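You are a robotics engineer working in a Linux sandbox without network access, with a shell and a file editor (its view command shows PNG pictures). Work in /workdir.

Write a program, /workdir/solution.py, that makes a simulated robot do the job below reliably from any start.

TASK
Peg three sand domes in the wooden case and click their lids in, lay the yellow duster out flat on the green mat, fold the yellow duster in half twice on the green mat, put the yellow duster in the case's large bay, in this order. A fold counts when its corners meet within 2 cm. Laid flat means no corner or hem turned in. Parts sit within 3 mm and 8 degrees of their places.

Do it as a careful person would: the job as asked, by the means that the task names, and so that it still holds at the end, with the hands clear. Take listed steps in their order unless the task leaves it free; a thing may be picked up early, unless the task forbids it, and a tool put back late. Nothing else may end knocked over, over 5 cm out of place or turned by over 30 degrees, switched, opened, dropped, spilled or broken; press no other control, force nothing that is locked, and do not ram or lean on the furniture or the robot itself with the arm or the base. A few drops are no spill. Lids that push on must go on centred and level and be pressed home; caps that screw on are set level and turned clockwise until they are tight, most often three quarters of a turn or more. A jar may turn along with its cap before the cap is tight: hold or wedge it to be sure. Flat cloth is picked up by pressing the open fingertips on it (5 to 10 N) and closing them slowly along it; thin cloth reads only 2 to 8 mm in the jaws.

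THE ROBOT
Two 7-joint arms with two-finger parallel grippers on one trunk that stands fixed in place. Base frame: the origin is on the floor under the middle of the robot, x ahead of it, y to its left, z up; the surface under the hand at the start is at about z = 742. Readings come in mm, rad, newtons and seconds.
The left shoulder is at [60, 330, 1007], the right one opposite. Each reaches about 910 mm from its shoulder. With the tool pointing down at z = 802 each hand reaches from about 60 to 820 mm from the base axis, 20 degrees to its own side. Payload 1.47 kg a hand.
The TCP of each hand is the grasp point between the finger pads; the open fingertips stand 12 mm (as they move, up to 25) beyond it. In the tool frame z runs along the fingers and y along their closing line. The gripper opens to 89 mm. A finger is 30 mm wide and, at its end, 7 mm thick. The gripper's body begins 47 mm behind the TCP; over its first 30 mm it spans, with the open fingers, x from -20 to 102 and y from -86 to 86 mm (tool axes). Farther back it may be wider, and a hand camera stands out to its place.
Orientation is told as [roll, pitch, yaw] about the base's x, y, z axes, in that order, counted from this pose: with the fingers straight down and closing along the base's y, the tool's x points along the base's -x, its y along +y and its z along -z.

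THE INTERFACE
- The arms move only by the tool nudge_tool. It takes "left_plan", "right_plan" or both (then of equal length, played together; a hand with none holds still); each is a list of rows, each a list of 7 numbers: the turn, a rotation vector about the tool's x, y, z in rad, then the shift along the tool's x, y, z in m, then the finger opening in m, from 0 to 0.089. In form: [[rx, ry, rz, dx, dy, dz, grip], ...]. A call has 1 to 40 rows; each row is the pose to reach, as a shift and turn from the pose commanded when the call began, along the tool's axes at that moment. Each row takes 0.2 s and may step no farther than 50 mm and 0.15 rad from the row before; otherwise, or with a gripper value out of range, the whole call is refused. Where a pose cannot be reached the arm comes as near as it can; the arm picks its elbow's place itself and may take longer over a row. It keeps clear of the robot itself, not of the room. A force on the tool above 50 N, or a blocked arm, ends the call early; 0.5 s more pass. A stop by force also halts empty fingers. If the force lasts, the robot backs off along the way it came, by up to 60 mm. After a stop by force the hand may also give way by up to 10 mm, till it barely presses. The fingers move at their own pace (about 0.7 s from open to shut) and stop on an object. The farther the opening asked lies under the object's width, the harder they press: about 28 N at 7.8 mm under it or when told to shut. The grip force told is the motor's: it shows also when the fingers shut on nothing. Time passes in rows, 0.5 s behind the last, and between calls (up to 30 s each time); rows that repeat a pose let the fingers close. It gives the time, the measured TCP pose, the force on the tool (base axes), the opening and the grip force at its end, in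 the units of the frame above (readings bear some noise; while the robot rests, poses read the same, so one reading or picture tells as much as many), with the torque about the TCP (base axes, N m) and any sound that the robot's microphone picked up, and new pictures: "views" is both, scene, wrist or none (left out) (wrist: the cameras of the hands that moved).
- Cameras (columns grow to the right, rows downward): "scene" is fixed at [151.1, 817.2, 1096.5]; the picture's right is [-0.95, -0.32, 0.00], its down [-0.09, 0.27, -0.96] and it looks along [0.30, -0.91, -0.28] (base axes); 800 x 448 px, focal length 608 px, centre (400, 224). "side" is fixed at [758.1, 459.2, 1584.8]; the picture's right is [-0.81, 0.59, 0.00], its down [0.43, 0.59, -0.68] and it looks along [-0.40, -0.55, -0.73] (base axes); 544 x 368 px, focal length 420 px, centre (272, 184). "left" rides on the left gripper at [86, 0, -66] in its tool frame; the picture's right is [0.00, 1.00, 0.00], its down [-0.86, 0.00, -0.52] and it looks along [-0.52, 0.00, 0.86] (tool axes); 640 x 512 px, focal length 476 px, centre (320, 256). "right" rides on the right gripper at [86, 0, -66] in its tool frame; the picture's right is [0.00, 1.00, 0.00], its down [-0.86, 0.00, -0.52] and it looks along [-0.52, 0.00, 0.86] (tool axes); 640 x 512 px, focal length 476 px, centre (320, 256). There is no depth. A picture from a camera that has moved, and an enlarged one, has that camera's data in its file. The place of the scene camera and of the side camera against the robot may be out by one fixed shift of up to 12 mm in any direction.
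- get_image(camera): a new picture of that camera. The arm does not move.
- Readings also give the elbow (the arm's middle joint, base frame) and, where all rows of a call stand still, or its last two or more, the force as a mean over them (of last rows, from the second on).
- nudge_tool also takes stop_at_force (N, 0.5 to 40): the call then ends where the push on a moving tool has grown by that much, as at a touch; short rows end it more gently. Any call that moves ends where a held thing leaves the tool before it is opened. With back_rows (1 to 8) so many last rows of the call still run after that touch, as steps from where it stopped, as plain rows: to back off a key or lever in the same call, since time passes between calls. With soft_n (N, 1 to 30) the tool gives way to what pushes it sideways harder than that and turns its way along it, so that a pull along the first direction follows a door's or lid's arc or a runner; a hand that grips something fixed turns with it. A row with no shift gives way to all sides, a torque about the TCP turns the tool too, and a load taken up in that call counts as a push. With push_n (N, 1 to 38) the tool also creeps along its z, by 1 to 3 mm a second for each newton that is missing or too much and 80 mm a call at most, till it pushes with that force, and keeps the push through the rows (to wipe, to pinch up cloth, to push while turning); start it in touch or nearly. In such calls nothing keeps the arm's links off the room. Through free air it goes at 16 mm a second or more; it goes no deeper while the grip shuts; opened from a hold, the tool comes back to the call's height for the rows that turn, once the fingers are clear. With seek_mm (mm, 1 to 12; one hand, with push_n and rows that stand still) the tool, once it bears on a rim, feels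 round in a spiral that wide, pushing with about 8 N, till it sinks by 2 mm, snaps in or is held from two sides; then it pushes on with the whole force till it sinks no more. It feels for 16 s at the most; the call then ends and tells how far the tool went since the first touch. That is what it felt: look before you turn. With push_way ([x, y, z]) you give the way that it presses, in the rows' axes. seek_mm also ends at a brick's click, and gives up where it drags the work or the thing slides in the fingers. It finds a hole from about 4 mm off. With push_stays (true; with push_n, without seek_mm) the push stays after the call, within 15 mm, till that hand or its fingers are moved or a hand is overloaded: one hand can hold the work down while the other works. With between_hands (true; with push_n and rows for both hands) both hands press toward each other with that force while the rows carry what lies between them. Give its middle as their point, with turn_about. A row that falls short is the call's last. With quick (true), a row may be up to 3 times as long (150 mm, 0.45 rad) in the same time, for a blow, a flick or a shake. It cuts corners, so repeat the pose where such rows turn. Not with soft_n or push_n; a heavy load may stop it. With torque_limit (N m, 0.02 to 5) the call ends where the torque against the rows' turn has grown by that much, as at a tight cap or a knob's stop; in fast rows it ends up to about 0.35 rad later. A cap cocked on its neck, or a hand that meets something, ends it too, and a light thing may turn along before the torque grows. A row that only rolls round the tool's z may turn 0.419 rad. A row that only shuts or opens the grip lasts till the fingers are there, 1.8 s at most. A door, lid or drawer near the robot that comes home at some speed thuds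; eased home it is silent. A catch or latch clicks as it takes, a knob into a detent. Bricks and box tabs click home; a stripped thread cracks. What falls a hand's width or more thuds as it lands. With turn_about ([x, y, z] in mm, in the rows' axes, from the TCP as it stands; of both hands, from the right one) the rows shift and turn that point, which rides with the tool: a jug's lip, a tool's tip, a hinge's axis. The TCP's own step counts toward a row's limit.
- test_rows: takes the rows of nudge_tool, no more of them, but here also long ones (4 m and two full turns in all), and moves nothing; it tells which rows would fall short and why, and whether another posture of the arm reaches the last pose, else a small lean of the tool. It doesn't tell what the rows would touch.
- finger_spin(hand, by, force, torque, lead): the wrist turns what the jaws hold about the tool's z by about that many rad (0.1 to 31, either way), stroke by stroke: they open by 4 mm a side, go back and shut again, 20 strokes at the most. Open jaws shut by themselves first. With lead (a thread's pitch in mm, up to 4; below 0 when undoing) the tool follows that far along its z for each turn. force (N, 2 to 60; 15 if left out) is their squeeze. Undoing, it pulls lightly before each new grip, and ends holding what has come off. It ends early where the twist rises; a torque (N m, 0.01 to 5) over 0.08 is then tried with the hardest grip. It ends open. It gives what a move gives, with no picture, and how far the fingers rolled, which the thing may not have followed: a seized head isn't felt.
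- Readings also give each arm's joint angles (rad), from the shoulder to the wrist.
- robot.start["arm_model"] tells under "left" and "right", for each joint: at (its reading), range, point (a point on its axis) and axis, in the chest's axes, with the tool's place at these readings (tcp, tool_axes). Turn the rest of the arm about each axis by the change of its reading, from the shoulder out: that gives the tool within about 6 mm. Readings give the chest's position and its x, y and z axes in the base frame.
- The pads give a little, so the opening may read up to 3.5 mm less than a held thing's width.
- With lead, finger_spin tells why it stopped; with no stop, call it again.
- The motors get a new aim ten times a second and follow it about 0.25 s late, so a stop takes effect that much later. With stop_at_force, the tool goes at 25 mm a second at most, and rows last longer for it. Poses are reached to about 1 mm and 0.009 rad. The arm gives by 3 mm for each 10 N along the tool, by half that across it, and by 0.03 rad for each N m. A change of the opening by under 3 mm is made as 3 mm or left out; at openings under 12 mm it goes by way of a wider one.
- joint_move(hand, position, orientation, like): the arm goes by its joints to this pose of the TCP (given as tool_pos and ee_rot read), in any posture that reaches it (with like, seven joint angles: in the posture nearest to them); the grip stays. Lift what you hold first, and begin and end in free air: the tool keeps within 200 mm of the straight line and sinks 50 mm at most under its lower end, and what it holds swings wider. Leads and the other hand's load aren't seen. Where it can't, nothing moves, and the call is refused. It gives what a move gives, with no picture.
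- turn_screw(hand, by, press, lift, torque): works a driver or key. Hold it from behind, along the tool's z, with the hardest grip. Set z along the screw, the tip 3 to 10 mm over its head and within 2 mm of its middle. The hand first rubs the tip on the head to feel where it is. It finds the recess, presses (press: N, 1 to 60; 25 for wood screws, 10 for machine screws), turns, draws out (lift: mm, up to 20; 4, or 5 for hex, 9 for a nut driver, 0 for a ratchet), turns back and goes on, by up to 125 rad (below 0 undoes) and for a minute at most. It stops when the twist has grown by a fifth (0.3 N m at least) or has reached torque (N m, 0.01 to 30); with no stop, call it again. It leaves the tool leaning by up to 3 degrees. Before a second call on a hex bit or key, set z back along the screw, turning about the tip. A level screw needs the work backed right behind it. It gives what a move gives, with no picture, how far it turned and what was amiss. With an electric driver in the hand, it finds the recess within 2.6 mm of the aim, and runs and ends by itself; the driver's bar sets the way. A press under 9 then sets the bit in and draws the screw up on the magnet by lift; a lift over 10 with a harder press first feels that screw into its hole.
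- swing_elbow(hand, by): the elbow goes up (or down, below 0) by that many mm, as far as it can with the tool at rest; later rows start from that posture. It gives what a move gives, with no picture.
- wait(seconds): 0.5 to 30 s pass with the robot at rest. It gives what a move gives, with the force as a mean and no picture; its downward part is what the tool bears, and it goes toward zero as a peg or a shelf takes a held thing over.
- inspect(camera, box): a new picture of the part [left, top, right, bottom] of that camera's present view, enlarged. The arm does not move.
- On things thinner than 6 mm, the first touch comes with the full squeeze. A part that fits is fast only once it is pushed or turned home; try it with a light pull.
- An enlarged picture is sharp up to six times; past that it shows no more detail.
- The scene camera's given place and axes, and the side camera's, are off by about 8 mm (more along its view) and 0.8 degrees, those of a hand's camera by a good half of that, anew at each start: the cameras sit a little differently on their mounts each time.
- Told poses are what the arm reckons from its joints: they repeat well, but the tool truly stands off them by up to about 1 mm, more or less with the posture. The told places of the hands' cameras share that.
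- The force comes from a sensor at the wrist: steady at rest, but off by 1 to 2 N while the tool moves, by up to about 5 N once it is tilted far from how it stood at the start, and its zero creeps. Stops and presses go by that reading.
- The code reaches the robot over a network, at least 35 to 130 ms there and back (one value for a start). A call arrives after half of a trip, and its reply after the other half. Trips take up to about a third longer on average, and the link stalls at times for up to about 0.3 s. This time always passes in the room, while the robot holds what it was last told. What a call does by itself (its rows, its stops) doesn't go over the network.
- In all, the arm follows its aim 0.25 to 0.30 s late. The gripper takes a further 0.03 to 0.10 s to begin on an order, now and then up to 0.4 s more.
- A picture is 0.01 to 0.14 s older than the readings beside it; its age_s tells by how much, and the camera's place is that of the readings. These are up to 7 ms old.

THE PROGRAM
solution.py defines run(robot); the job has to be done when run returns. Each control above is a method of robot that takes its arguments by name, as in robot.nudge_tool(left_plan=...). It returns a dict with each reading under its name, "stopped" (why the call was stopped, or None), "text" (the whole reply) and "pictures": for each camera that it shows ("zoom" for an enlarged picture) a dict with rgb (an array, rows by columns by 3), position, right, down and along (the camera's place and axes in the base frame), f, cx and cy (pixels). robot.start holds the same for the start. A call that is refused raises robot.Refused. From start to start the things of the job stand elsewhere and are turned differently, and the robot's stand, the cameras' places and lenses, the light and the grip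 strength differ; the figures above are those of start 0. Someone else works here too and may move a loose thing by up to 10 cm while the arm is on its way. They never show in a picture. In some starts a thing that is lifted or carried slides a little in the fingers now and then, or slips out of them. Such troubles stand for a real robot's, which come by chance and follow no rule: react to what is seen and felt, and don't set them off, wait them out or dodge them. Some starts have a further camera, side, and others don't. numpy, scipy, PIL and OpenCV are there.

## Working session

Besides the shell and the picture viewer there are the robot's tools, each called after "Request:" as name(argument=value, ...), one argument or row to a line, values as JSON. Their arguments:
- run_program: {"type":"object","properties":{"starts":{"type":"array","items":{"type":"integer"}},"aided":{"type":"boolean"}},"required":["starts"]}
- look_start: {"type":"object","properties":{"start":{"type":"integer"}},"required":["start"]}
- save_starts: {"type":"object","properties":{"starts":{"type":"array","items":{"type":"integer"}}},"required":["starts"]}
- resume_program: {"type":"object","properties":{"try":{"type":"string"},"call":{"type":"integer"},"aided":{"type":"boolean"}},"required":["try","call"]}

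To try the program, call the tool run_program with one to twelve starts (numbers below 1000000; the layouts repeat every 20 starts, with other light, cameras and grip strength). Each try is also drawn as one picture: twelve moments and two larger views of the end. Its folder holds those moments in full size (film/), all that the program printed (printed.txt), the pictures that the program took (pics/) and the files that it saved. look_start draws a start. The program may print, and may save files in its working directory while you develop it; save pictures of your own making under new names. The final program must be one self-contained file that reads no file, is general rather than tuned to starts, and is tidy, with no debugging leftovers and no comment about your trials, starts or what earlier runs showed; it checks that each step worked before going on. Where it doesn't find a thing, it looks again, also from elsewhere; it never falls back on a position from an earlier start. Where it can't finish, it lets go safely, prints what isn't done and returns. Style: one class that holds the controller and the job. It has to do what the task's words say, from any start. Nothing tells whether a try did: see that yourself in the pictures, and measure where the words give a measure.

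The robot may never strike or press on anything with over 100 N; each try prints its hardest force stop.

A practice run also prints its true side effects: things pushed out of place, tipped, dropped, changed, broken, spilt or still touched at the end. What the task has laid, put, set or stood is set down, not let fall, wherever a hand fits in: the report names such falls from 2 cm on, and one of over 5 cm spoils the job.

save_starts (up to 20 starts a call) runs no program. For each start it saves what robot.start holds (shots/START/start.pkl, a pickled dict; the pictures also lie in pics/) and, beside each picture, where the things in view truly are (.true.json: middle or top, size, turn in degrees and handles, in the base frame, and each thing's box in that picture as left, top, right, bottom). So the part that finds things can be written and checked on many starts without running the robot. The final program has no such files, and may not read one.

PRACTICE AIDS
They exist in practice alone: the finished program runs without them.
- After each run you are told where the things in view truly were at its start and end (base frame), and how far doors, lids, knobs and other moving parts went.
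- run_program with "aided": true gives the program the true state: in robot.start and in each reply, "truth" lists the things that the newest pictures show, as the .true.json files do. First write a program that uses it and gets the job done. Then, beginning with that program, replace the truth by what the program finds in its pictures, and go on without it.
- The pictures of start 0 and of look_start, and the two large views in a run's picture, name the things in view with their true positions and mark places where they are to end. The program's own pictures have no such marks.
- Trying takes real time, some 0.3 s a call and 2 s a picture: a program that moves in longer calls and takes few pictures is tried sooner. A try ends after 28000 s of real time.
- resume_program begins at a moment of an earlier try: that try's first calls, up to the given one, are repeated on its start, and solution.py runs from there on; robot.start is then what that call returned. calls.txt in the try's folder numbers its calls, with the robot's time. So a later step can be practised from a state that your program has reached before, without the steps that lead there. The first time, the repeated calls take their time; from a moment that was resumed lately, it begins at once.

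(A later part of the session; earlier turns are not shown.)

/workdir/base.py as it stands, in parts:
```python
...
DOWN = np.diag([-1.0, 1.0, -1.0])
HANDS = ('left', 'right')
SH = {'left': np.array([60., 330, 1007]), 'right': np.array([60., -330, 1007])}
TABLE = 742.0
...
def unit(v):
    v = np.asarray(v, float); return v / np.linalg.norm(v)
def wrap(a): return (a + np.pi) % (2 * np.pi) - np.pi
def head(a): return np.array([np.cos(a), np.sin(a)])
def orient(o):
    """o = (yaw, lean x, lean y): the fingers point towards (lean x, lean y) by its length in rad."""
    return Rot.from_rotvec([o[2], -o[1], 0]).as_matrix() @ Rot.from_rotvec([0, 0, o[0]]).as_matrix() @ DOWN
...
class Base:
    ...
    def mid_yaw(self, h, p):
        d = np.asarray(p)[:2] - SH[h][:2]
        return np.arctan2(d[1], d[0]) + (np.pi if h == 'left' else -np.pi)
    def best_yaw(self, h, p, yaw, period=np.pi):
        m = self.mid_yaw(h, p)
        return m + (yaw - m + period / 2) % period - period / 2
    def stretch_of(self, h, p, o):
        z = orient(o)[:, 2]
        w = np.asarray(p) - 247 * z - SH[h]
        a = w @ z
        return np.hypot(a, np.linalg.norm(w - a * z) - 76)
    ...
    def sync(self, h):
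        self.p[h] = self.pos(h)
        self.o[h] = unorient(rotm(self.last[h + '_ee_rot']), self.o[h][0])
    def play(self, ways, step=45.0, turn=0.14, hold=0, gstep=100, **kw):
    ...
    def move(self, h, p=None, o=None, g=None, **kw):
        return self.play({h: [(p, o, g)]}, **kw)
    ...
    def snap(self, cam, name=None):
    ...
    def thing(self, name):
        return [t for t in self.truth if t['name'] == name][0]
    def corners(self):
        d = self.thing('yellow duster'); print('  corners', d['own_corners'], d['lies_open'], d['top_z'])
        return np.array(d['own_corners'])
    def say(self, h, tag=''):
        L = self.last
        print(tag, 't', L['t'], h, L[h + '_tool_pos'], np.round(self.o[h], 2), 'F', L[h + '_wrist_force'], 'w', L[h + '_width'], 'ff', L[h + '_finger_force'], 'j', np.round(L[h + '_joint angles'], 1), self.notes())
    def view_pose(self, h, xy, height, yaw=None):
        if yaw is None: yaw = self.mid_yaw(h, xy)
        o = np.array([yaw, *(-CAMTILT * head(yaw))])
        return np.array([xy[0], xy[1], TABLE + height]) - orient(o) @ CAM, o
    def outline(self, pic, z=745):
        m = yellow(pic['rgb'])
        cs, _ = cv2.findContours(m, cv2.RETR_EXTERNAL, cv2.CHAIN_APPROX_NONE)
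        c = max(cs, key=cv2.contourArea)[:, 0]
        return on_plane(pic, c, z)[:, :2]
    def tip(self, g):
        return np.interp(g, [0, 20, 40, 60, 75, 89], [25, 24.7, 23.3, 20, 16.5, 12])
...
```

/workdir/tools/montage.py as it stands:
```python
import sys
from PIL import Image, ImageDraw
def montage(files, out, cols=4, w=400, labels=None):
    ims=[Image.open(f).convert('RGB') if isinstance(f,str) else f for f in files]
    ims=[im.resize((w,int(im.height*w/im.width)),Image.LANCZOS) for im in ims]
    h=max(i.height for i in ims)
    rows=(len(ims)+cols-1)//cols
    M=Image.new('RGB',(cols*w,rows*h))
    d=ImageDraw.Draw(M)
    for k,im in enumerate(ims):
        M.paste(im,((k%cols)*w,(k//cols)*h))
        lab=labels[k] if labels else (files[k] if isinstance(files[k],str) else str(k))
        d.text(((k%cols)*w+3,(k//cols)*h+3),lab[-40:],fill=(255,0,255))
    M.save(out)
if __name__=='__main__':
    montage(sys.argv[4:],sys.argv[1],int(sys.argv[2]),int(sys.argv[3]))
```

```bash
cd /workdir; cat > tools/pr.sh <<'EOF'
#!/bin/bash
grep -v "real [0-9.]*\( sim [0-9.]*\)\?\]" $1/printed.txt | sed -E 's/"(left|right) joints allow[^"]*",? ?//g' | cut -c1-${2:-200}
EOF
chmod +x tools/pr.sh; tools/pr.sh runs/005_start10 | head -48; echo; tools/pr.sh runs/005_start0 | head -24;  tools/pr.sh runs/005_start6 160; python3 tools/montage.py tmp/a.png 3 640 runs/005_start14/z0*.png;  python3 tools/montage.py tmp/b.png 5 400 runs/005_start10/p*.png runs/005_start10/z*.png runs/005_start0/p0[1-7]*.png
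```

```text
grip t 7.0 left [356.1, 419.7, 783.0] [4.71 0.   0.  ] F [-0.1, 0.1, 0.7] w 40.7 ff 27.7 j [ 0.1 -0.1 -0.4  2.8 -0.1  0.5  1.4] []
lift t 8.1 left [356.3, 420.2, 842.9] [4.71 0.   0.  ] F [-0.2, -0.1, 0.1] w 40.7 ff 28.4 j [ 0.  -0.4 -0.4  2.8 -0.2  0.7  1.4] []
short left 2.5 0.002 []
down t 13.2 left [378.6, 149.9, 795.4] [ 4.71 -0.   -0.  ] F [-0.9, 0.9, 4.7] w 40.7 ff 27.7 j [ 0.4 -0.   0.1  2.6  0.   0.5  2.1] []
down t 14.5 left [379.2, 149.2, 794.4] [ 4.71 -0.   -0.  ] F [-0.9, -0.1, 7.8] w 40.7 ff 27.9 j [0.4 0.  0.2 2.6 0.  0.5 2.1] []
short left 2.5 0.004 []
down t 15.7 left [379.8, 148.6, 793.2] [ 4.71  0.   -0.  ] F [-1.1, -1.0, 8.3] w 40.7 ff 28.0 j [0.4 0.  0.2 2.6 0.  0.5 2.1] []
down t 17.0 left [380.3, 148.3, 791.7] [ 4.71  0.   -0.  ] F [-0.8, -1.7, 8.8] w 40.7 ff 27.6 j [0.4 0.  0.2 2.6 0.  0.5 2.1] []
short left 2.3 0.004 []
down t 18.3 left [380.5, 148.2, 791.4] [ 4.71  0.   -0.01] F [-1.8, -0.9, 13.6] w 40.7 ff 27.8 j [0.4 0.  0.2 2.6 0.  0.5 2.1] []
down t 19.6 left [380.8, 148.1, 791.3] [ 4.71  0.   -0.01] F [-2.7, -0.2, 16.5] w 40.7 ff 27.9 j [0.4 0.  0.2 2.6 0.  0.5 2.1] []
short left 3.8 0.003 []
down t 20.8 left [381.4, 147.7, 791.1] [ 4.71 -0.   -0.01] F [-3.6, 0.8, 21.3] w 40.7 ff 28.4 j [0.4 0.  0.2 2.6 0.  0.5 2.1] []
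down t 22.1 left [382.3, 147.2, 789.2] [ 4.71 -0.   -0.01] F [-1.4, -0.7, 19.9] w 40.7 ff 28.0 j [0.4 0.  0.2 2.6 0.  0.5 2.1] []
short left 2.0 0.003 []
down t 23.4 left [382.4, 147.0, 788.7] [ 4.71  0.   -0.01] F [-2.4, -0.2, 23.9] w 40.7 ff 27.9 j [0.4 0.  0.2 2.6 0.  0.5 2.1] []
[{'name': 'collared sand dome', 'centre': [383.0, 145.0, 772.0], 'size': [41.0, 41.0, 36.0], 'yaw': -85.0, 'tilt': 9, 'foot_top_z': [750.0, 795.0]}, {'name': 'collared sand dome', 'centre': [420.0, 39
short left 12.7 0.01 []
{'name': 'collared sand dome', 'centre': [378.0, 150.0, 766.0], 'size': [41.0, 41.0, 36.0], 'yaw': -85.0, 'tilt': 0, 'foot_top_z': [748.0, 784.0]}
grip lid t 34.5 left [518.3, 317.7, 779.2] [3.14 0.   0.  ] F [-0.5, 0.4, 0.2] w 14.4 ff 18.3 j [ 0.1  0.3 -0.1  2.3  0.   0.6  0. ] []
lift t 35.5 left [518.5, 318.3, 849.7] [3.14 0.   0.  ] F [-0.6, -0.3, 0.3] w 14.4 ff 18.5 j [ 0.1  0.1 -0.1  2.2  0.   0.8  0. ] []
down t 39.4 left [378.1, 150.0, 818.5] [3.14 0.   0.  ] F [0.0, 0.3, 0.3] w 14.4 ff 18.2 j [ 0.4 -0.1  0.2  2.6  0.   0.6  0.5] []
down t 40.7 left [378.1, 150.3, 817.4] [3.14 0.   0.  ] F [0.2, 0.2, 0.4] w 14.4 ff 18.0 j [ 0.4 -0.1  0.2  2.6  0.   0.6  0.5] []
down t 41.9 left [378.3, 150.2, 815.2] [3.14 0.   0.  ] F [0.2, 0.1, 0.5] w 14.4 ff 18.4 j [ 0.3 -0.1  0.2  2.6  0.   0.6  0.5] []
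down t 43.2 left [378.4, 150.1, 814.2] [3.14 0.   0.  ] F [-0.1, -0.1, 0.6] w 14.4 ff 18.3 j [ 0.3 -0.1  0.2  2.6  0.   0.6  0.5] []
down t 44.4 left [378.2, 150.2, 812.6] [3.14 0.   0.  ] F [-0.1, -0.1, 0.8] w 14.4 ff 18.4 j [ 0.3 -0.1  0.2  2.6  0.   0.6  0.5] []
down t 45.7 left [378.0, 150.3, 811.5] [3.14 0.   0.  ] F [-0.2, 0.0, 0.2] w 14.4 ff 18.0 j [ 0.3 -0.   0.2  2.6  0.   0.6  0.5] []
down t 47.0 left [378.1, 149.9, 809.8] [3.14 0.   0.  ] F [-0.3, 0.0, 1.5] w 14.4 ff 18.7 j [ 0.3 -0.   0.2  2.6  0.   0.6  0.5] []
down t 48.2 left [378.1, 149.8, 809.7] [3.14 0.   0.  ] F [-1.6, 0.9, 5.2] w 14.4 ff 18.5 j [ 0.3 -0.   0.2  2.6  0.   0.6  0.5] []
short left 3.0 0.01 []
down t 49.5 left [378.1, 149.8, 809.7] [ 3.15 -0.01 -0.  ] F [-2.6, 1.5, 7.9] w 14.4 ff 17.7 j [ 0.3 -0.   0.2  2.6  0.   0.6  0.5] []
down t 50.7 left [378.2, 149.7, 809.6] [ 3.15 -0.01 -0.  ] F [-4.4, 2.5, 12.8] w 14.4 ff 18.5 j [ 0.3 -0.   0.2  2.6  0.   0.6  0.5] []
short left 2.9 0.0 []
down t 52.0 left [378.3, 149.7, 809.6] [ 3.15 -0.01 -0.  ] F [-5.5, 3.1, 15.3] w 14.4 ff 18.4 j [ 0.3 -0.   0.2  2.6  0.   0.6  0.5] []
down t 53.3 left [378.3, 149.6, 809.5] [ 3.15 -0.01 -0.  ] F [-6.3, 3.7, 17.8] w 14.4 ff 18.6 j [ 0.3 -0.   0.2  2.6  0.   0.6  0.5] []
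[{'name': 'cast lid', 'centre': [379.0, 150.0, 787.0], 'size': [14.0, 14.0, 13.0], 'yaw': 47.0, 'tilt': 1, 'foot_top_z': [780.0, 794.0]}, {'name': 'cast lid', 'centre': [393.0, 318.0, 756.0], 'size': 
short left 5.8 0.003 []
[{'name': 'cast lid', 'centre': [379.0, 150.0, 786.0], 'size': [14.0, 14.0, 13.0], 'yaw': 50.0, 'tilt': 0, 'foot_top_z': [779.0, 792.0]}, {'name': 'cast lid', 'centre': [393.0, 318.0, 756.0], 'size': 
press t 59.5 left [378.5, 149.9, 816.5] [ 3.15 -0.01 -0.  ] F [-0.1, 0.3, 2.5] w 0.0 ff 21.7 j [ 0.3 -0.1  0.2  2.6  0.   0.6  0.5] []
press t 60.8 left [378.7, 149.8, 816.3] [ 3.15 -0.01 -0.  ] F [-0.9, 0.8, 4.9] w 0.0 ff 23.0 j [ 0.3 -0.1  0.2  2.6  0.   0.6  0.5] []
short left 2.8 0.002 []
press t 62.0 left [378.7, 149.8, 816.2] [ 3.15 -0.   -0.  ] F [-0.9, 0.9, 7.1] w 0.0 ff 22.0 j [ 0.3 -0.1  0.2  2.6  0.   0.6  0.5] []
press t 63.3 left [378.4, 149.8, 815.2] [ 3.15 -0.   -0.  ] F [-1.8, 1.4, 7.9] w 0.0 ff 21.8 j [ 0.3 -0.1  0.2  2.6  0.   0.6  0.5] ['heard: snap']
press t 64.6 left [378.7, 149.6, 815.1] [ 3.15 -0.   -0.  ] F [-4.2, 2.6, 12.6] w 0.0 ff 21.9 j [ 0.3 -0.1  0.2  2.6  0.   0.6  0.5] []
short left 3.3 0.0 []
press t 65.8 left [378.6, 149.6, 815.0] [ 3.15 -0.   -0.  ] F [-4.0, 2.6, 14.3] w 0.0 ff 22.0 j [ 0.3 -0.1  0.2  2.6  0.   0.6  0.5] []
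press t 67.1 left [378.8, 149.4, 815.0] [ 3.15 -0.   -0.  ] F [-5.8, 3.6, 19.0] w 0.0 ff 22.1 j [ 0.3 -0.1  0.2  2.6  0.   0.6  0.5] []
short left 2.9 0.0 []

grip t 4.9 left [305.6, 268.7, 783.1] [1.57 0.   0.  ] F [-0.3, 0.0, -0.1] w 40.8 ff 27.7 j [-0.1 -0.4  0.4  3.   0.3  0.5 -1.5] []
lift t 5.9 left [305.2, 269.7, 842.8] [1.57 0.   0.  ] F [0.1, 0.7, -1.0] w 40.8 ff 28.3 j [-0.1 -0.6  0.4  2.9  0.3  0.8 -1.5] []
down t 11.7 left [278.4, 50.4, 792.8] [1.57 0.   0.  ] F [0.0, -0.2, -0.5] w 40.8 ff 27.6 j [-0.  -0.   0.9  2.7  0.1  0.5 -0.7] []
down t 12.9 left [278.1, 50.0, 791.1] [1.57 0.   0.  ] F [-0.2, -0.1, -0.3] w 40.8 ff 27.9 j [-0.  -0.   0.9  2.7  0.1  0.5 -0.7] []
down t 14.1 left [277.8, 50.1, 789.2] [1.57 0.   0.  ] F [0.3, 0.0, -0.4] w 40.8 ff 28.2 j [-0.  -0.   0.9  2.7  0.   0.5 -0.7] []
down t 15.2 left [277.9, 49.7, 786.6] [1.57 0.   0.  ] F [-0.3, -0.9, -0.1] w 40.8 ff 28.4 j [-0.  -0.   0.9  2.7  0.   0.5 -0.7] []
down t 16.4 left [277.8, 49.6, 785.1] [1.57 0.   0.  ] F [-0.1, -0.5, -0.2] w 40.8 ff 27.7 j [-0.   0.   0.9  2.7  0.   0.5 -0.7] []
down t 17.6 left [277.9, 49.8, 783.1] [1.57 0.   0.  ] F [0.0, -0.6, -0.1] w 40.8 ff 27.8 j [-0.   0.   0.9  2.7 -0.   0.5 -0.6] []
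down t 18.8 left [277.7, 50.0, 781.2] [1.57 0.   0.  ] F [-0.2, -0.5, -0.1] w 40.8 ff 28.0 j [-0.   0.   0.9  2.7 -0.   0.5 -0.6] []
short left 2.1 0.001 []
down t 19.9 left [277.7, 49.8, 781.1] [1.57 0.   0.  ] F [-2.1, 1.9, 7.4] w 40.8 ff 28.1 j [-0.   0.   0.9  2.7 -0.   0.5 -0.6] []
short left 2.0 0.005 []
down t 21.1 left [277.7, 49.6, 781.1] [1.57 0.   0.  ] F [-4.7, 5.4, 15.3] w 40.8 ff 28.2 j [-0.   0.   0.9  2.7 -0.1  0.5 -0.6] []
[{'name': 'collared sand dome', 'centre': [278.0, 50.0, 766.0], 'size': [41.0, 41.0, 36.0], 'yaw': -93.0, 'tilt': 0, 'foot_top_z': [748.0, 784.0]}, {'name': 'collared sand dome', 'centre': [374.0, 266
short left 6.1 0.016 []
{'name': 'collared sand dome', 'centre': [279.0, 52.0, 823.0], 'size': [41.0, 41.0, 36.0], 'yaw': -93.0, 'tilt': 3, 'foot_top_z': [804.0, 842.0]}
short left 2.1 0.012 []
short left 6.9 0.007 []
grip lid t 29.7 left [306.8, 209.6, 786.0] [ 3.14  0.02 -0.  ] F [-0.6, -0.1, 15.1] w 40.8 ff 26.4 j [-0.3 -0.4  0.9  2.9  0.6  0.5  0. ] []
short left 6.4 0.006 []
lift t 30.7 left [303.8, 211.9, 850.6] [ 3.14  0.01 -0.  ] F [0.2, -0.2, -0.4] w 40.8 ff 26.3 j [-0.2 -0.7  0.7  2.9  0.6  0.9  0. ] []
down t 33.9 left [278.8, 51.1, 877.0] [ 3.14  0.01 -0.  ] F [0.4, -0.1, -0.6] w 40.8 ff 26.5 j [-0.2 -0.6  1.1  2.6  0.6  0.9  0.4] []
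down t 35.1 left [279.2, 51.3, 875.6] [ 3.14  0.01 -0.  ] F [0.2, -0.3, -0.2] w 40.8 ff 26.4 j [-0.2 -0.6  1.1  2.6  0.6  0.9  0.4] []
down t 36.3 left [279.4, 51.3, 874.5] [ 3.14  0.01 -0.  ] F [0.2, -0.5, -0.5] w 40.8 ff 27.1 j [-0.2 -0.5  1.1  2.6  0.6  0.9  0.4] []
{'tag': 'start', 'q': [1.293, -0.77, -0.702, 2.136, -0.469, 1.634, -2.428], 'p': [380.2, -262.9, 1089.3], 'rot': [-0.002, -0.002, 0.001], 't': 1.4, 'el': [45.0,
{'tag': 'jm', 'q': [0.082, -0.279, -0.005, 2.236, -0.002, 1.189, 0.075], 'p': [450.5, -299.9, 999.4], 'rot': [0.0, -0.002, -3.14], 't': 5.0, 'el': [30.1, -332.9
{'tag': 'rows', 'q': [0.257, -0.079, 0.269, 2.026, 0.021, 1.194, 0.513], 'p': [449.5, -100.0, 1000.8], 'rot': [0.002, -0.002, -3.138], 't': 6.7, 'el': [82.8, -3
{'tag': 'rows', 'q': [0.295, -0.346, 0.29, 1.847, 0.098, 1.627, 0.571], 'p': [349.5, -99.9, 1149.6], 'rot': [0.0, 0.0, -3.138], 't': 8.4, 'el': [5.8, -330.9, 13
{'tag': 'rows', 'q': [0.099, -0.548, -0.325, 1.983, -0.166, 1.684, -0.202], 'p': [348.7, -450.4, 1150.0], 'rot': [-0.002, -0.002, -3.138], 't': 10.8, 'el': [-47
{'tag': 'rows', 'q': [0.077, -0.38, -0.496, 2.742, -0.26, 0.761, -0.199], 'p': [349.1, -450.0, 850.7], 'rot': [-0.002, -0.007, -3.138], 't': 12.8, 'el': [-3.9, 
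{'tag': 'rows', 'q': [0.108, 0.59, -0.384, 1.609, 0.253, 0.993, -0.361], 'p': [649.1, -450.6, 851.6], 'rot': [-0.002, -0.002, -3.138], 't': 15.7, 'el': [264.0, 
{'tag': 'rows', 'q': [0.522, 0.63, -0.295, 1.527, 0.204, 1.018, 0.173], 'p': [650.1, -151.6, 851.1], 'rot': [0.0, -0.002, 3.142], 't': 18.5, 'el': [252.1, -237.
{'tag': 'rows', 'q': [0.536, -0.311, -0.41, 2.234, -0.133, 1.199, 0.192], 'p': [449.6, -299.8, 1000.5], 'rot': [0.0, -0.002, -3.142], 't': 21.3, 'el': [33.1, -3
{'tag': 'rows', 'q': [0.703, -0.339, -0.555, 2.231, -0.192, 1.21, -0.754], 'p': [449.9, -300.1, 1000.9], 'rot': [0.002, -0.004, -2.143], 't': 23.6, 'el': [36.2,
{'tag': 'rows', 'q': [0.565, -0.326, -0.684, 2.264, 0.318, 1.194, -0.208], 'p': [449.8, -300.3, 1001.0], 'rot': [-0.501, 0.002, 3.134], 't': 25.9, 'el': [31.0, 
{'tag': 'rows', 'q': [0.517, -0.187, -0.157, 2.178, -0.508, 1.365, 0.525], 'p': [449.9, -299.8, 1000.9], 'rot': [0.499, 0.007, -3.14], 't': 28.3, 'el': [61.0, -
{'tag': 'rows', 'q': [0.536, -0.319, -0.408, 2.241, -0.138, 1.19, 0.197], 'p': [449.7, -299.9, 1001.2], 'rot': [0.002, 0.009, 3.14], 't': 29.9, 'el': [31.2, -37
{'tag': 'swing', 'q': [0.536, -0.319, -0.408, 2.241, -0.138, 1.192, 0.197], 'p': [449.6, -300.0, 1001.1], 'rot': [0.002, 0.007, 3.14], 't': 30.8, 'el': [31.2, -
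{'tag': 'jm', 'q': [-0.77, -0.398, 0.738, 2.231, 0.284, 1.225, -0.173], 'p': [450.2, -300.1, 999.9], 'rot': [-0.002, 0.002, -3.14], 't': 33.1, 'el': [29.1, -250
{'tag': 'hold', 'q': [-0.768, -0.398, 0.737, 2.231, 0.283, 1.225, -0.171], 'p': [450.3, -300.3, 1000.0], 'rot': [-0.002, 0.002, -3.14], 't': 35.0, 'el': [28.9, 
{'tag': 'quick', 'q': [-0.777, -0.237, 1.218, 2.021, 0.236, 1.215, 0.346], 'p': [449.7, -98.2, 1000.2], 'rot': [0.002, 0.0, -3.14], 't': 36.4, 'el': [58.1, -258
short right 2.1 0.004 []
{'tag': 'quick', 'q': [-0.522, -0.572, 0.806, 1.82, 0.405, 1.721, 0.262], 'p': [350.1, -97.9, 1150.3], 'rot': [0.0, 0.005, -3.138], 't': 37.6, 'el': [-31.9, -23
{'tag': 'quick', 'q': [-0.611, -0.515, 0.147, 1.984, 0.072, 1.665, -0.478], 'p': [349.8, -450.1, 1150.6], 'rot': [0.002, 0.002, -3.14], 't': 39.9, 'el': [-17.0,
short right 2.7 0.008 []
{'tag': 'quick', 'q': [-0.59, -0.354, 0.208, 2.756, 0.106, 0.738, -0.475], 'p': [347.4, -449.3, 850.2], 'rot': [-0.002, -0.002, -3.14], 't': 41.2, 'el': [21.8, 
short right 3.2 0.004 []
{'tag': 'quick', 'q': [-0.419, 0.576, 0.264, 1.611, -0.171, 0.977, -0.101], 'p': [649.8, -453.2, 850.5], 'rot': [0.0, 0.002, -3.14], 't': 43.5, 'el': [250.1, -4
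{'tag': 'quick', 'q': [0.024, 0.642, 0.351, 1.522, -0.244, 1.019, 0.438], 'p': [651.3, -151.1, 850.0], 'rot': [0.0, 0.0, -3.141], 't': 45.7, 'el': [275.0, -307.
{'tag': 'quick', 'q': [-0.257, -0.297, 0.304, 2.236, 0.093, 1.19, -0.002], 'p': [450.4, -298.7, 999.8], 'rot': [0.002, 0.002, -3.14], 't': 47.8, 'el': [26.9, -3
right hand would fall short: row 1 (row 1: the arm would meet the robot's body; short by 195.0 mm and 0.0 rad; another posture of the arm reaches the last pose)
```

View /workdir/tmp/a.png

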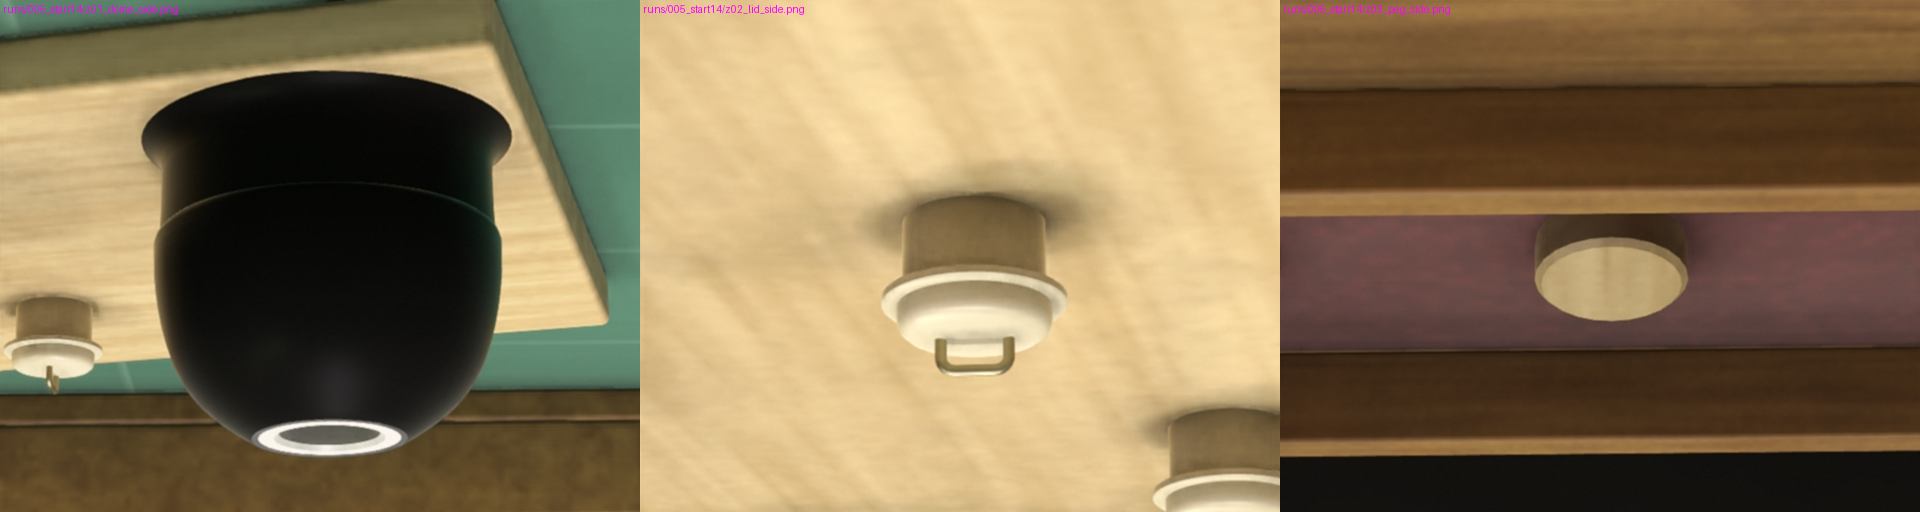

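View /workdir/tmp/b.png

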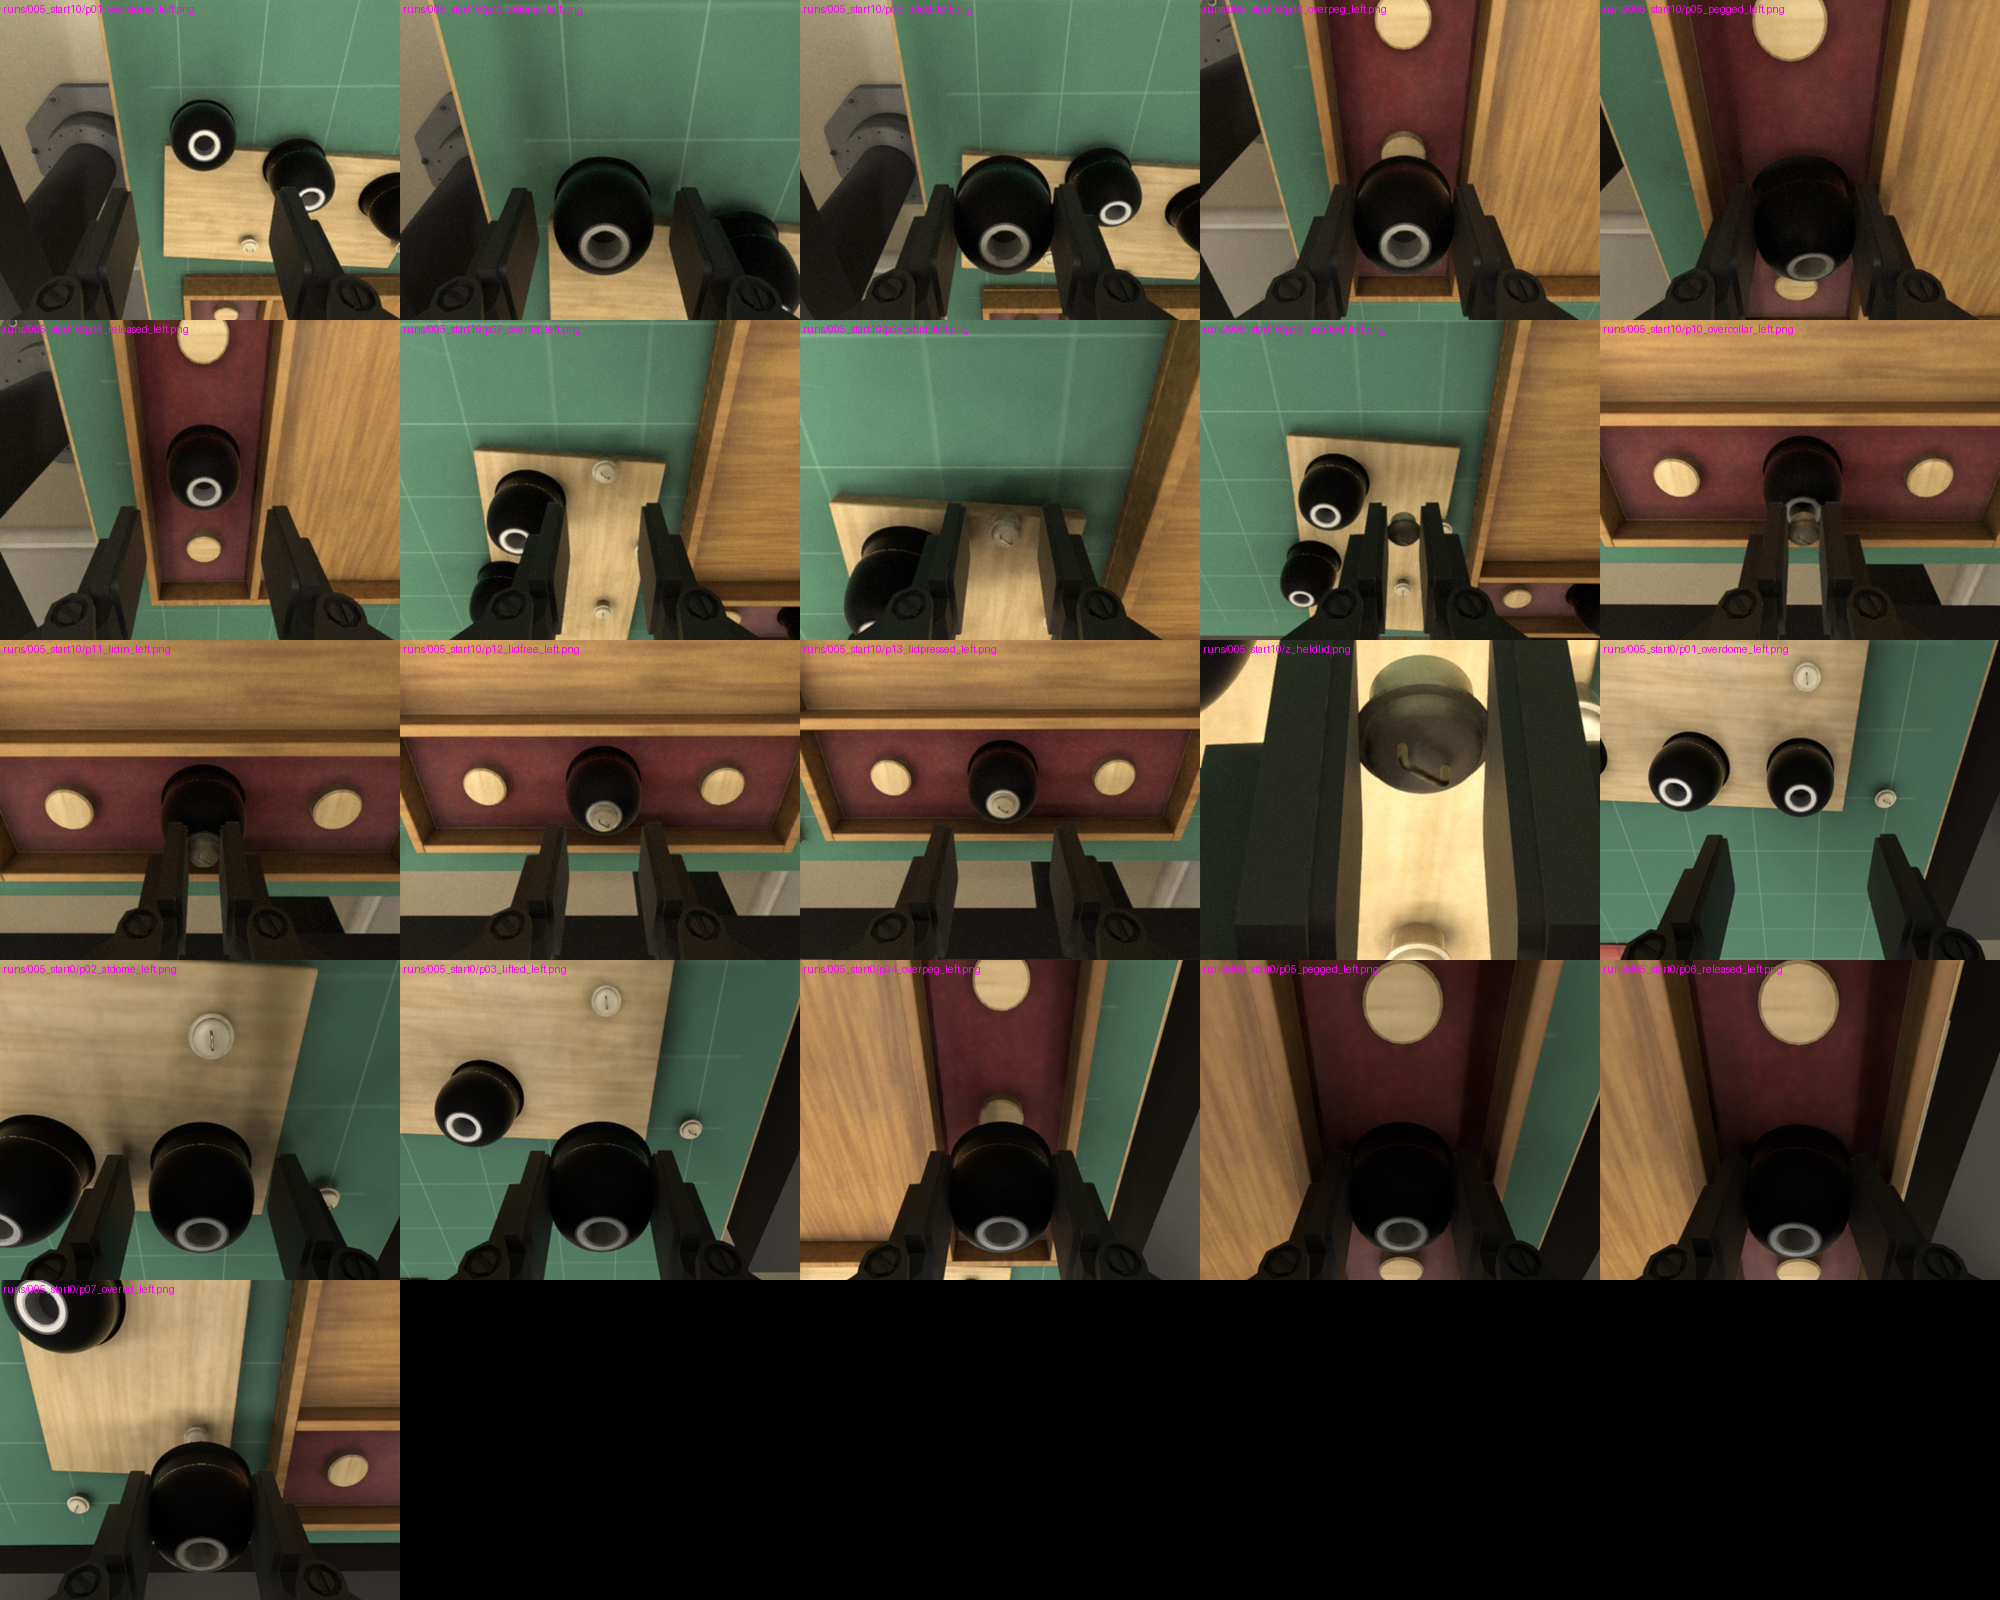

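```bash
cd /workdir && cat > cloth1.py <<'EOF'
SIDE = 320.0
def cross2(a, b): return a[..., 0] * b[..., 1] - a[..., 1] * b[..., 0]
def perp(v): return np.array([-v[1], v[0]])
class Cloth(Base):
    def setup(self):
        self.case = np.array(self.thing('wooden case')['centre'])
        self.yl = self.case[1] - 140; self.wall = self.case[1] - 690
        self.x0 = max(self.case[0] - 191 + 25, 330)
        self.verbose = False
        self.release_mode = 'press'
    def fits(self, h, p, o, limit=620):
        s = self.stretch_of(h, p, o)
        return 175 < s < limit and (p[1] - 200 * orient(o)[1, 2] > self.wall + 160)
    def easy(self, h, p, yaw):
        for a in np.arange(0, 1.2, 0.05):
            d = np.asarray(p)[:2] - SH[h][:2]; az = np.arctan2(d[1], d[0])
            for b in (0, -0.5, 0.5, -1, 1, -1.5, 1.5, 3.14):
                o = np.array([yaw, *(a * head(az + b))])
                if self.fits(h, p, o, 605): return o
        print('no easy', h, p)
        return np.array([yaw, 0, 0])
    def posture(self, h, p, o):
        d = np.asarray(p)[:2] - SH[h][:2]; az = np.arctan2(d[1], d[0]); s = 1 if h == 'right' else -1
        j1 = 0.1 if h == 'right' else -az
        like = [j1, -0.1, s * az - j1, 2.0, 0, 1.2, -s * (o[0] - self.mid_yaw(h, p))]
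        rpy = Rot.from_matrix(orient(o) @ DOWN.T).as_euler('xyz')
        self.last = self.r.joint_move(hand=h, position=[float(x) for x in p], orientation=[float(x) for x in rpy], like=[float(x) for x in like])
        self.o[h] = np.array(o, float); self.sync(h)
    def park_left(self):
        p = np.array([400, self.case[1] + 230, 1050.]); return p, np.array([self.mid_yaw('left', p) - 0.5, 0, 0])
    def overhead(self, name='top'):
        p, o = self.view_pose('right', [self.x0 + 110, self.yl - 190], 530, -np.pi)
        up = {h: np.array([*self.p[h][:2], max(self.p[h][2], 850)]) for h in HANDS}
        self.play({'left': [(up['left'], None, None), (*self.park_left(), 89)], 'right': [(up['right'], None, None), (p, o, 89)]}, quick=True, hold=1)
        if abs(self.last['right_joint angles'][0] - 0.1) > 0.25:
            self.posture('right', p, o)
        pic = self.snap('right', name); self.corners()
        return self.outline(pic)
    def polygon(self, c, eps=5):
        P = cv2.approxPolyDP(c.astype(np.float32)[:, None], eps, True)[:, 0].astype(float)
        if cv2.contourArea(P.astype(np.float32), True) < 0: P = P[::-1]
        return P
    def tips(self, c, arm=30):
        if cv2.contourArea(c.astype(np.float32), True) < 0: c = c[::-1]
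        s = np.r_[0, np.cumsum(np.linalg.norm(np.diff(np.r_[c, c[:1]], axis=0), axis=1))]
        t = np.arange(0, s[-1], 2.0)
        c = np.stack([np.interp(t, s, np.r_[c[:, k], c[0, k]]) for k in (0, 1)], 1)
        k = arm // 2
        a, b = np.roll(c, k, 0) - c, np.roll(c, -k, 0) - c
        ang = np.arctan2(cross2(b, a), (a * b).sum(1)) % (2 * np.pi)
        out = []
        for i in range(len(c)):
            if ang[i] < 2.35 and ang[i] <= min(ang[(i + j) % len(c)] for j in range(-8, 9)) and not (out and i - out[-1]['i'] < 6):
                out.append(dict(i=i, p=c[i], ang=ang[i], inward=unit(unit(a[i]) + unit(b[i]))))
        return c, out
    def contact_pose(self, h, xy, ridge, g):
        best = None
        for dy in (0, 0.2, -0.2, 0.4, -0.4, 0.6, -0.6, 0.8, -0.8):
            yaw = self.best_yaw(h, xy, ridge + dy)
            for a in (0, 0.1, -0.1, 0.2, -0.2, 0.3, -0.3, 0.4, 0.5, 0.6):
                o = np.array([yaw, *(-a * head(yaw))]); R = orient(o)
                tipc = np.array([0, 0, self.tip(g)])
                P = np.array([xy[0], xy[1], TABLE + 15 * abs(np.sin(a))]) - R @ tipc
                cost = abs(dy) + 1.5 * abs(a)
                if self.fits(h, P, o, 632) and (best is None or cost < best[0]): best = (cost, P, o)
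        return best
    def pinch(self, spots, g=26, force=6, top=40):
        """spots: hand -> (xy, ridge heading, direction in which the hand shifts as it shuts or None)"""
        poses = {h: self.contact_pose(h, s[0], s[1], g) for h, s in spots.items()}
        if any(v is None for v in poses.values()): print('unreachable'); return False
        self.play({h: [(P + [0, 0, top + 40], o, g)] for h, (_, P, o) in poses.items()}, quick=True)
        self.play({h: [(P + [0, 0, 7], o, g)] for h, (_, P, o) in poses.items()}, step=30)
        self.play({h: [(None, None, None)] for h in spots}, push_n=force, hold=3)
        for h in spots: self.say(h, 'press')
        ways = {}; self.shift = {}
        for h, s in spots.items():
            y = orient(self.o[h])[:, 1]
            y = y * np.sign(y[:2] @ s[2]) if s[2] is not None else y * 0
            self.shift[h] = (np.sign(y @ orient(self.o[h])[:, 1]), g)
            ways[h] = [(self.p[h] + y * (g - w) / 2, None, w) for w in (*np.linspace(g, 13, 4)[1:], 0)]
        self.play(ways, push_n=force, hold=2)
        for h in spots: self.say(h, 'shut')
        self.play({h: [(self.p[h] + [0, 0, 30], None, None)] for h in spots}, step=15)
        for h in spots: self.say(h, 'lifted')
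        return all(self.last[h + '_width'] > 0.9 for h in spots)
    def low(self, h, xy, o, gap):
        R = orient(o); a = np.hypot(o[1], o[2])
        return np.array([xy[0], xy[1], TABLE + gap + 15 * np.sin(a)]) - R @ [0, 0, 25]
    def fingertip(self, h): return self.p[h] + orient(self.o[h]) @ [0, 0, 25]
    def release(self, hands, mode=None):
        mode = mode or self.release_mode
        if mode == 'press':
            self.play({h: [(None, None, None)] for h in hands}, push_n=3, hold=3)
            for h in hands: self.say(h, 'pressrel')
        ways = {}
        for h in hands:
            s, g = self.shift[h]; y = -s * orient(self.o[h])[:, 1]
            ways[h] = [(self.p[h] + y * w / 2, None, w) for w in (14, (14 + g + 4) / 2, g + 4)]
        self.play(ways, hold=1)
        self.play({h: [(self.p[h] + [0, 0, 40], None, None)] for h in hands}, step=20)
    def single_lay(self, tipd):
        R = 'right'
        if not self.pinch({R: (tipd['p'] + tipd['inward'] * 18, np.arctan2(tipd['inward'][1], tipd['inward'][0]), None)}, g=30, top=60):
            self.move(R, g=30); return
        x = self.x0 + 100
        yaw = self.best_yaw(R, [x, self.yl], -np.pi, 2 * np.pi)
        pts = [np.array([*self.p[R][:2], 1000]), np.array([x, self.wall + 140, 1215]), np.array([x, self.yl - 20, 790])]
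        yaws = [self.o[R][0], self.o[R][0], self.o[R][0]]
        self.play({R: [(p, self.easy(R, p, y), None) for p, y in zip(pts[:2], yaws)]}, hold=2); self.say(R, 'hang')
        self.snap('scene', 'hang'); self.corners()
        self.play({R: [(pts[2], self.easy(R, pts[2], yaws[2]), None)]}, step=35); self.say(R, 'laid')
        self.release([R], 'open')
    def double_lay(self, a, b, centre, hem):
        mid = (a['p'] + b['p']) / 2
        across = perp(unit(unit(mid - SH['left'][:2]) + unit(mid - SH['right'][:2])))
        if (a['p'] - b['p']) @ across < 0: a, b = b, a
        e = unit(a['p'] - b['p']); n = perp(e)
        if (centre - mid) @ n < 0: n = -n
        s = 1 if n @ perp(e) > 0 else -1       # lay direction along x
        spots = {}
        for h, t, sg in (('left', a, -1), ('right', b, 1)):
            if hem:
                spots[h] = (t['p'] + sg * e * 20 + n * 4, np.arctan2(n[1], n[0]), sg * e)
            else:
                spots[h] = (t['p'] + t['inward'] * 16, np.arctan2(t['inward'][1], t['inward'][0]), None)
        if not self.pinch(spots):
            self.play({h: [(None, None, 30)] for h in HANDS}); return False
        span = np.linalg.norm(self.fingertip('left') - self.fingertip('right'))
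        turn = wrap(np.pi / 2 - np.arctan2(e[1], e[0]))
        yaw = {h: self.o[h][0] + turn for h in HANDS}
        xe = self.x0 + (SIDE if s > 0 else 0); xs = xe - s * (SIDE + 25)
        def pair(c, ang, span, z, frac=1.0, gap=None):
            out = {}
            for h, sg in (('left', 1), ('right', -1)):
                t = np.array([*(c + sg * head(ang) * span / 2), z])
                y = yaw[h] - turn * (1 - frac)
                o = self.easy(h, t + [0, 0, 20], y)
                out[h] = (t - orient(o) @ [0, 0, 25] + [0, 0, 15 * np.sin(np.hypot(o[1], o[2]))], o, None)
            return out
        def go(steps, **kw):
            self.play({h: [st[h] for st in steps] for h in HANDS}, **kw)
        c0 = (self.fingertip('left') + self.fingertip('right'))[:2] / 2
        ztop = TABLE + SIDE + 25
        slack = 4 if hem else 25
        c1 = np.array([self.x0 + 120 if not hem else xs, self.yl - 30 - span / 2])
        go([pair(c0 + (c1 - c0) * f ** 2, np.pi / 2 - turn * (1 - f), span - slack, TABLE + 30 + (ztop - TABLE - 30) * min(1, 1.3 * f), f) for f in (0.25, 0.5, 0.75, 1)], hold=1)
        for h in HANDS: self.say(h, 'up')
        if not hem:
            room = max(5, (450 - span) / 2)
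            self.play({'left': [(self.p['left'] + [0, room, 0], None, None)], 'right': [(self.p['right'] - [0, room, 0], None, None)]}, stop_at_force=2.5)
            span = np.linalg.norm(self.fingertip('left') - self.fingertip('right')) - 8; print('span', span)
        else: span -= 2
        yc = self.yl - 30 - span / 2
        go([pair(np.array([xs, yc]), np.pi / 2, span, ztop)], hold=2)
        self.snap('scene', 'hang2'); self.corners()
        go([pair(np.array([xs + (xe - xs) * f, yc]), np.pi / 2, span, z) for f, z in ((0.33, TABLE + SIDE * 0.69), (0.66, TABLE + SIDE * 0.35), (0.93, TABLE + 25), (1, TABLE + 5))], step=35)
        for h in HANDS: self.say(h, 'laid')
        self.release(HANDS, None if hem else 'open')
        self.lead = (np.array([xe, yc]), np.array([s, 0.0]))
        return True
    def flatten(self, rounds=5):
        state = 'heap'
        for k in range(rounds):
            c, tips = self.tips(self.overhead())
            area = cv2.contourArea(c.astype(np.float32)); rect = cv2.minAreaRect(c.astype(np.float32))
            centre = c.mean(0)
            print('round', k, state, 'area', round(area), 'rect', np.round(rect[1]), round(rect[2]), 'fill', round(area / np.prod(rect[1]), 3), [(np.round(t['p']).tolist(), round(np.degrees(t['ang']))) for t in tips])
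            if area > 85000 and area / np.prod(rect[1]) > 0.96 and len(tips) == 4 and all(abs(t['ang'] - np.pi / 2) < 0.25 for t in tips):
                print('FLAT'); return tips
            if k == rounds - 1: break
            if state == 'heap':
                t = max(tips, key=lambda t: np.linalg.norm(t['p'] - centre) - 40 * t['ang'])
                self.single_lay(t); state = 'single'
            elif state == 'single':
                a = max(tips, key=lambda t: t['p'][1]); b = max(tips, key=lambda t: np.linalg.norm(t['p'] - a['p']))
                state = 'double' if self.double_lay(a, b, centre, False) else 'heap'
            else:
                T = min(tips, key=lambda t: (t['p'] - self.lead[0]) @ self.lead[1])
                best = None
                for t in tips:
                    if t is T: continue
                    d = np.linalg.norm(t['p'] - T['p']); e = (t['p'] - T['p']) / d
                    off = abs(abs(np.arccos(e @ T['inward'])) - np.pi / 4)
                    score = -abs(d - SIDE) - 150 * off - 40 * abs(t['ang'] - np.pi / 2) - 30 * abs(e[0])
                    if best is None or score > best[0]: best = (score, t)
                print('pair', np.round(T['p']), np.round(best[1]['p']), best[0])
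                state = 'double' if self.double_lay(T, best[1], centre, True) else 'heap'
EOF
cat > exp5.py <<'EOF'
def run(robot):
    b = Cloth(robot); b.setup()
    b.release_mode = 'press' if int(b.last['right_tool_pos'][2]) % 2 else 'open'
    print('release', b.release_mode)
    b.posture('left', *b.park_left())
    b.posture('right', *b.view_pose('right', [b.x0 + 110, b.yl - 190], 530, -np.pi))
    b.flatten(5)
    print('real', time.time() - b.t0)
EOF
cat base.py cloth1.py exp5.py > solution.py; python3 -c "import solution"
```

```text
(no output)
```

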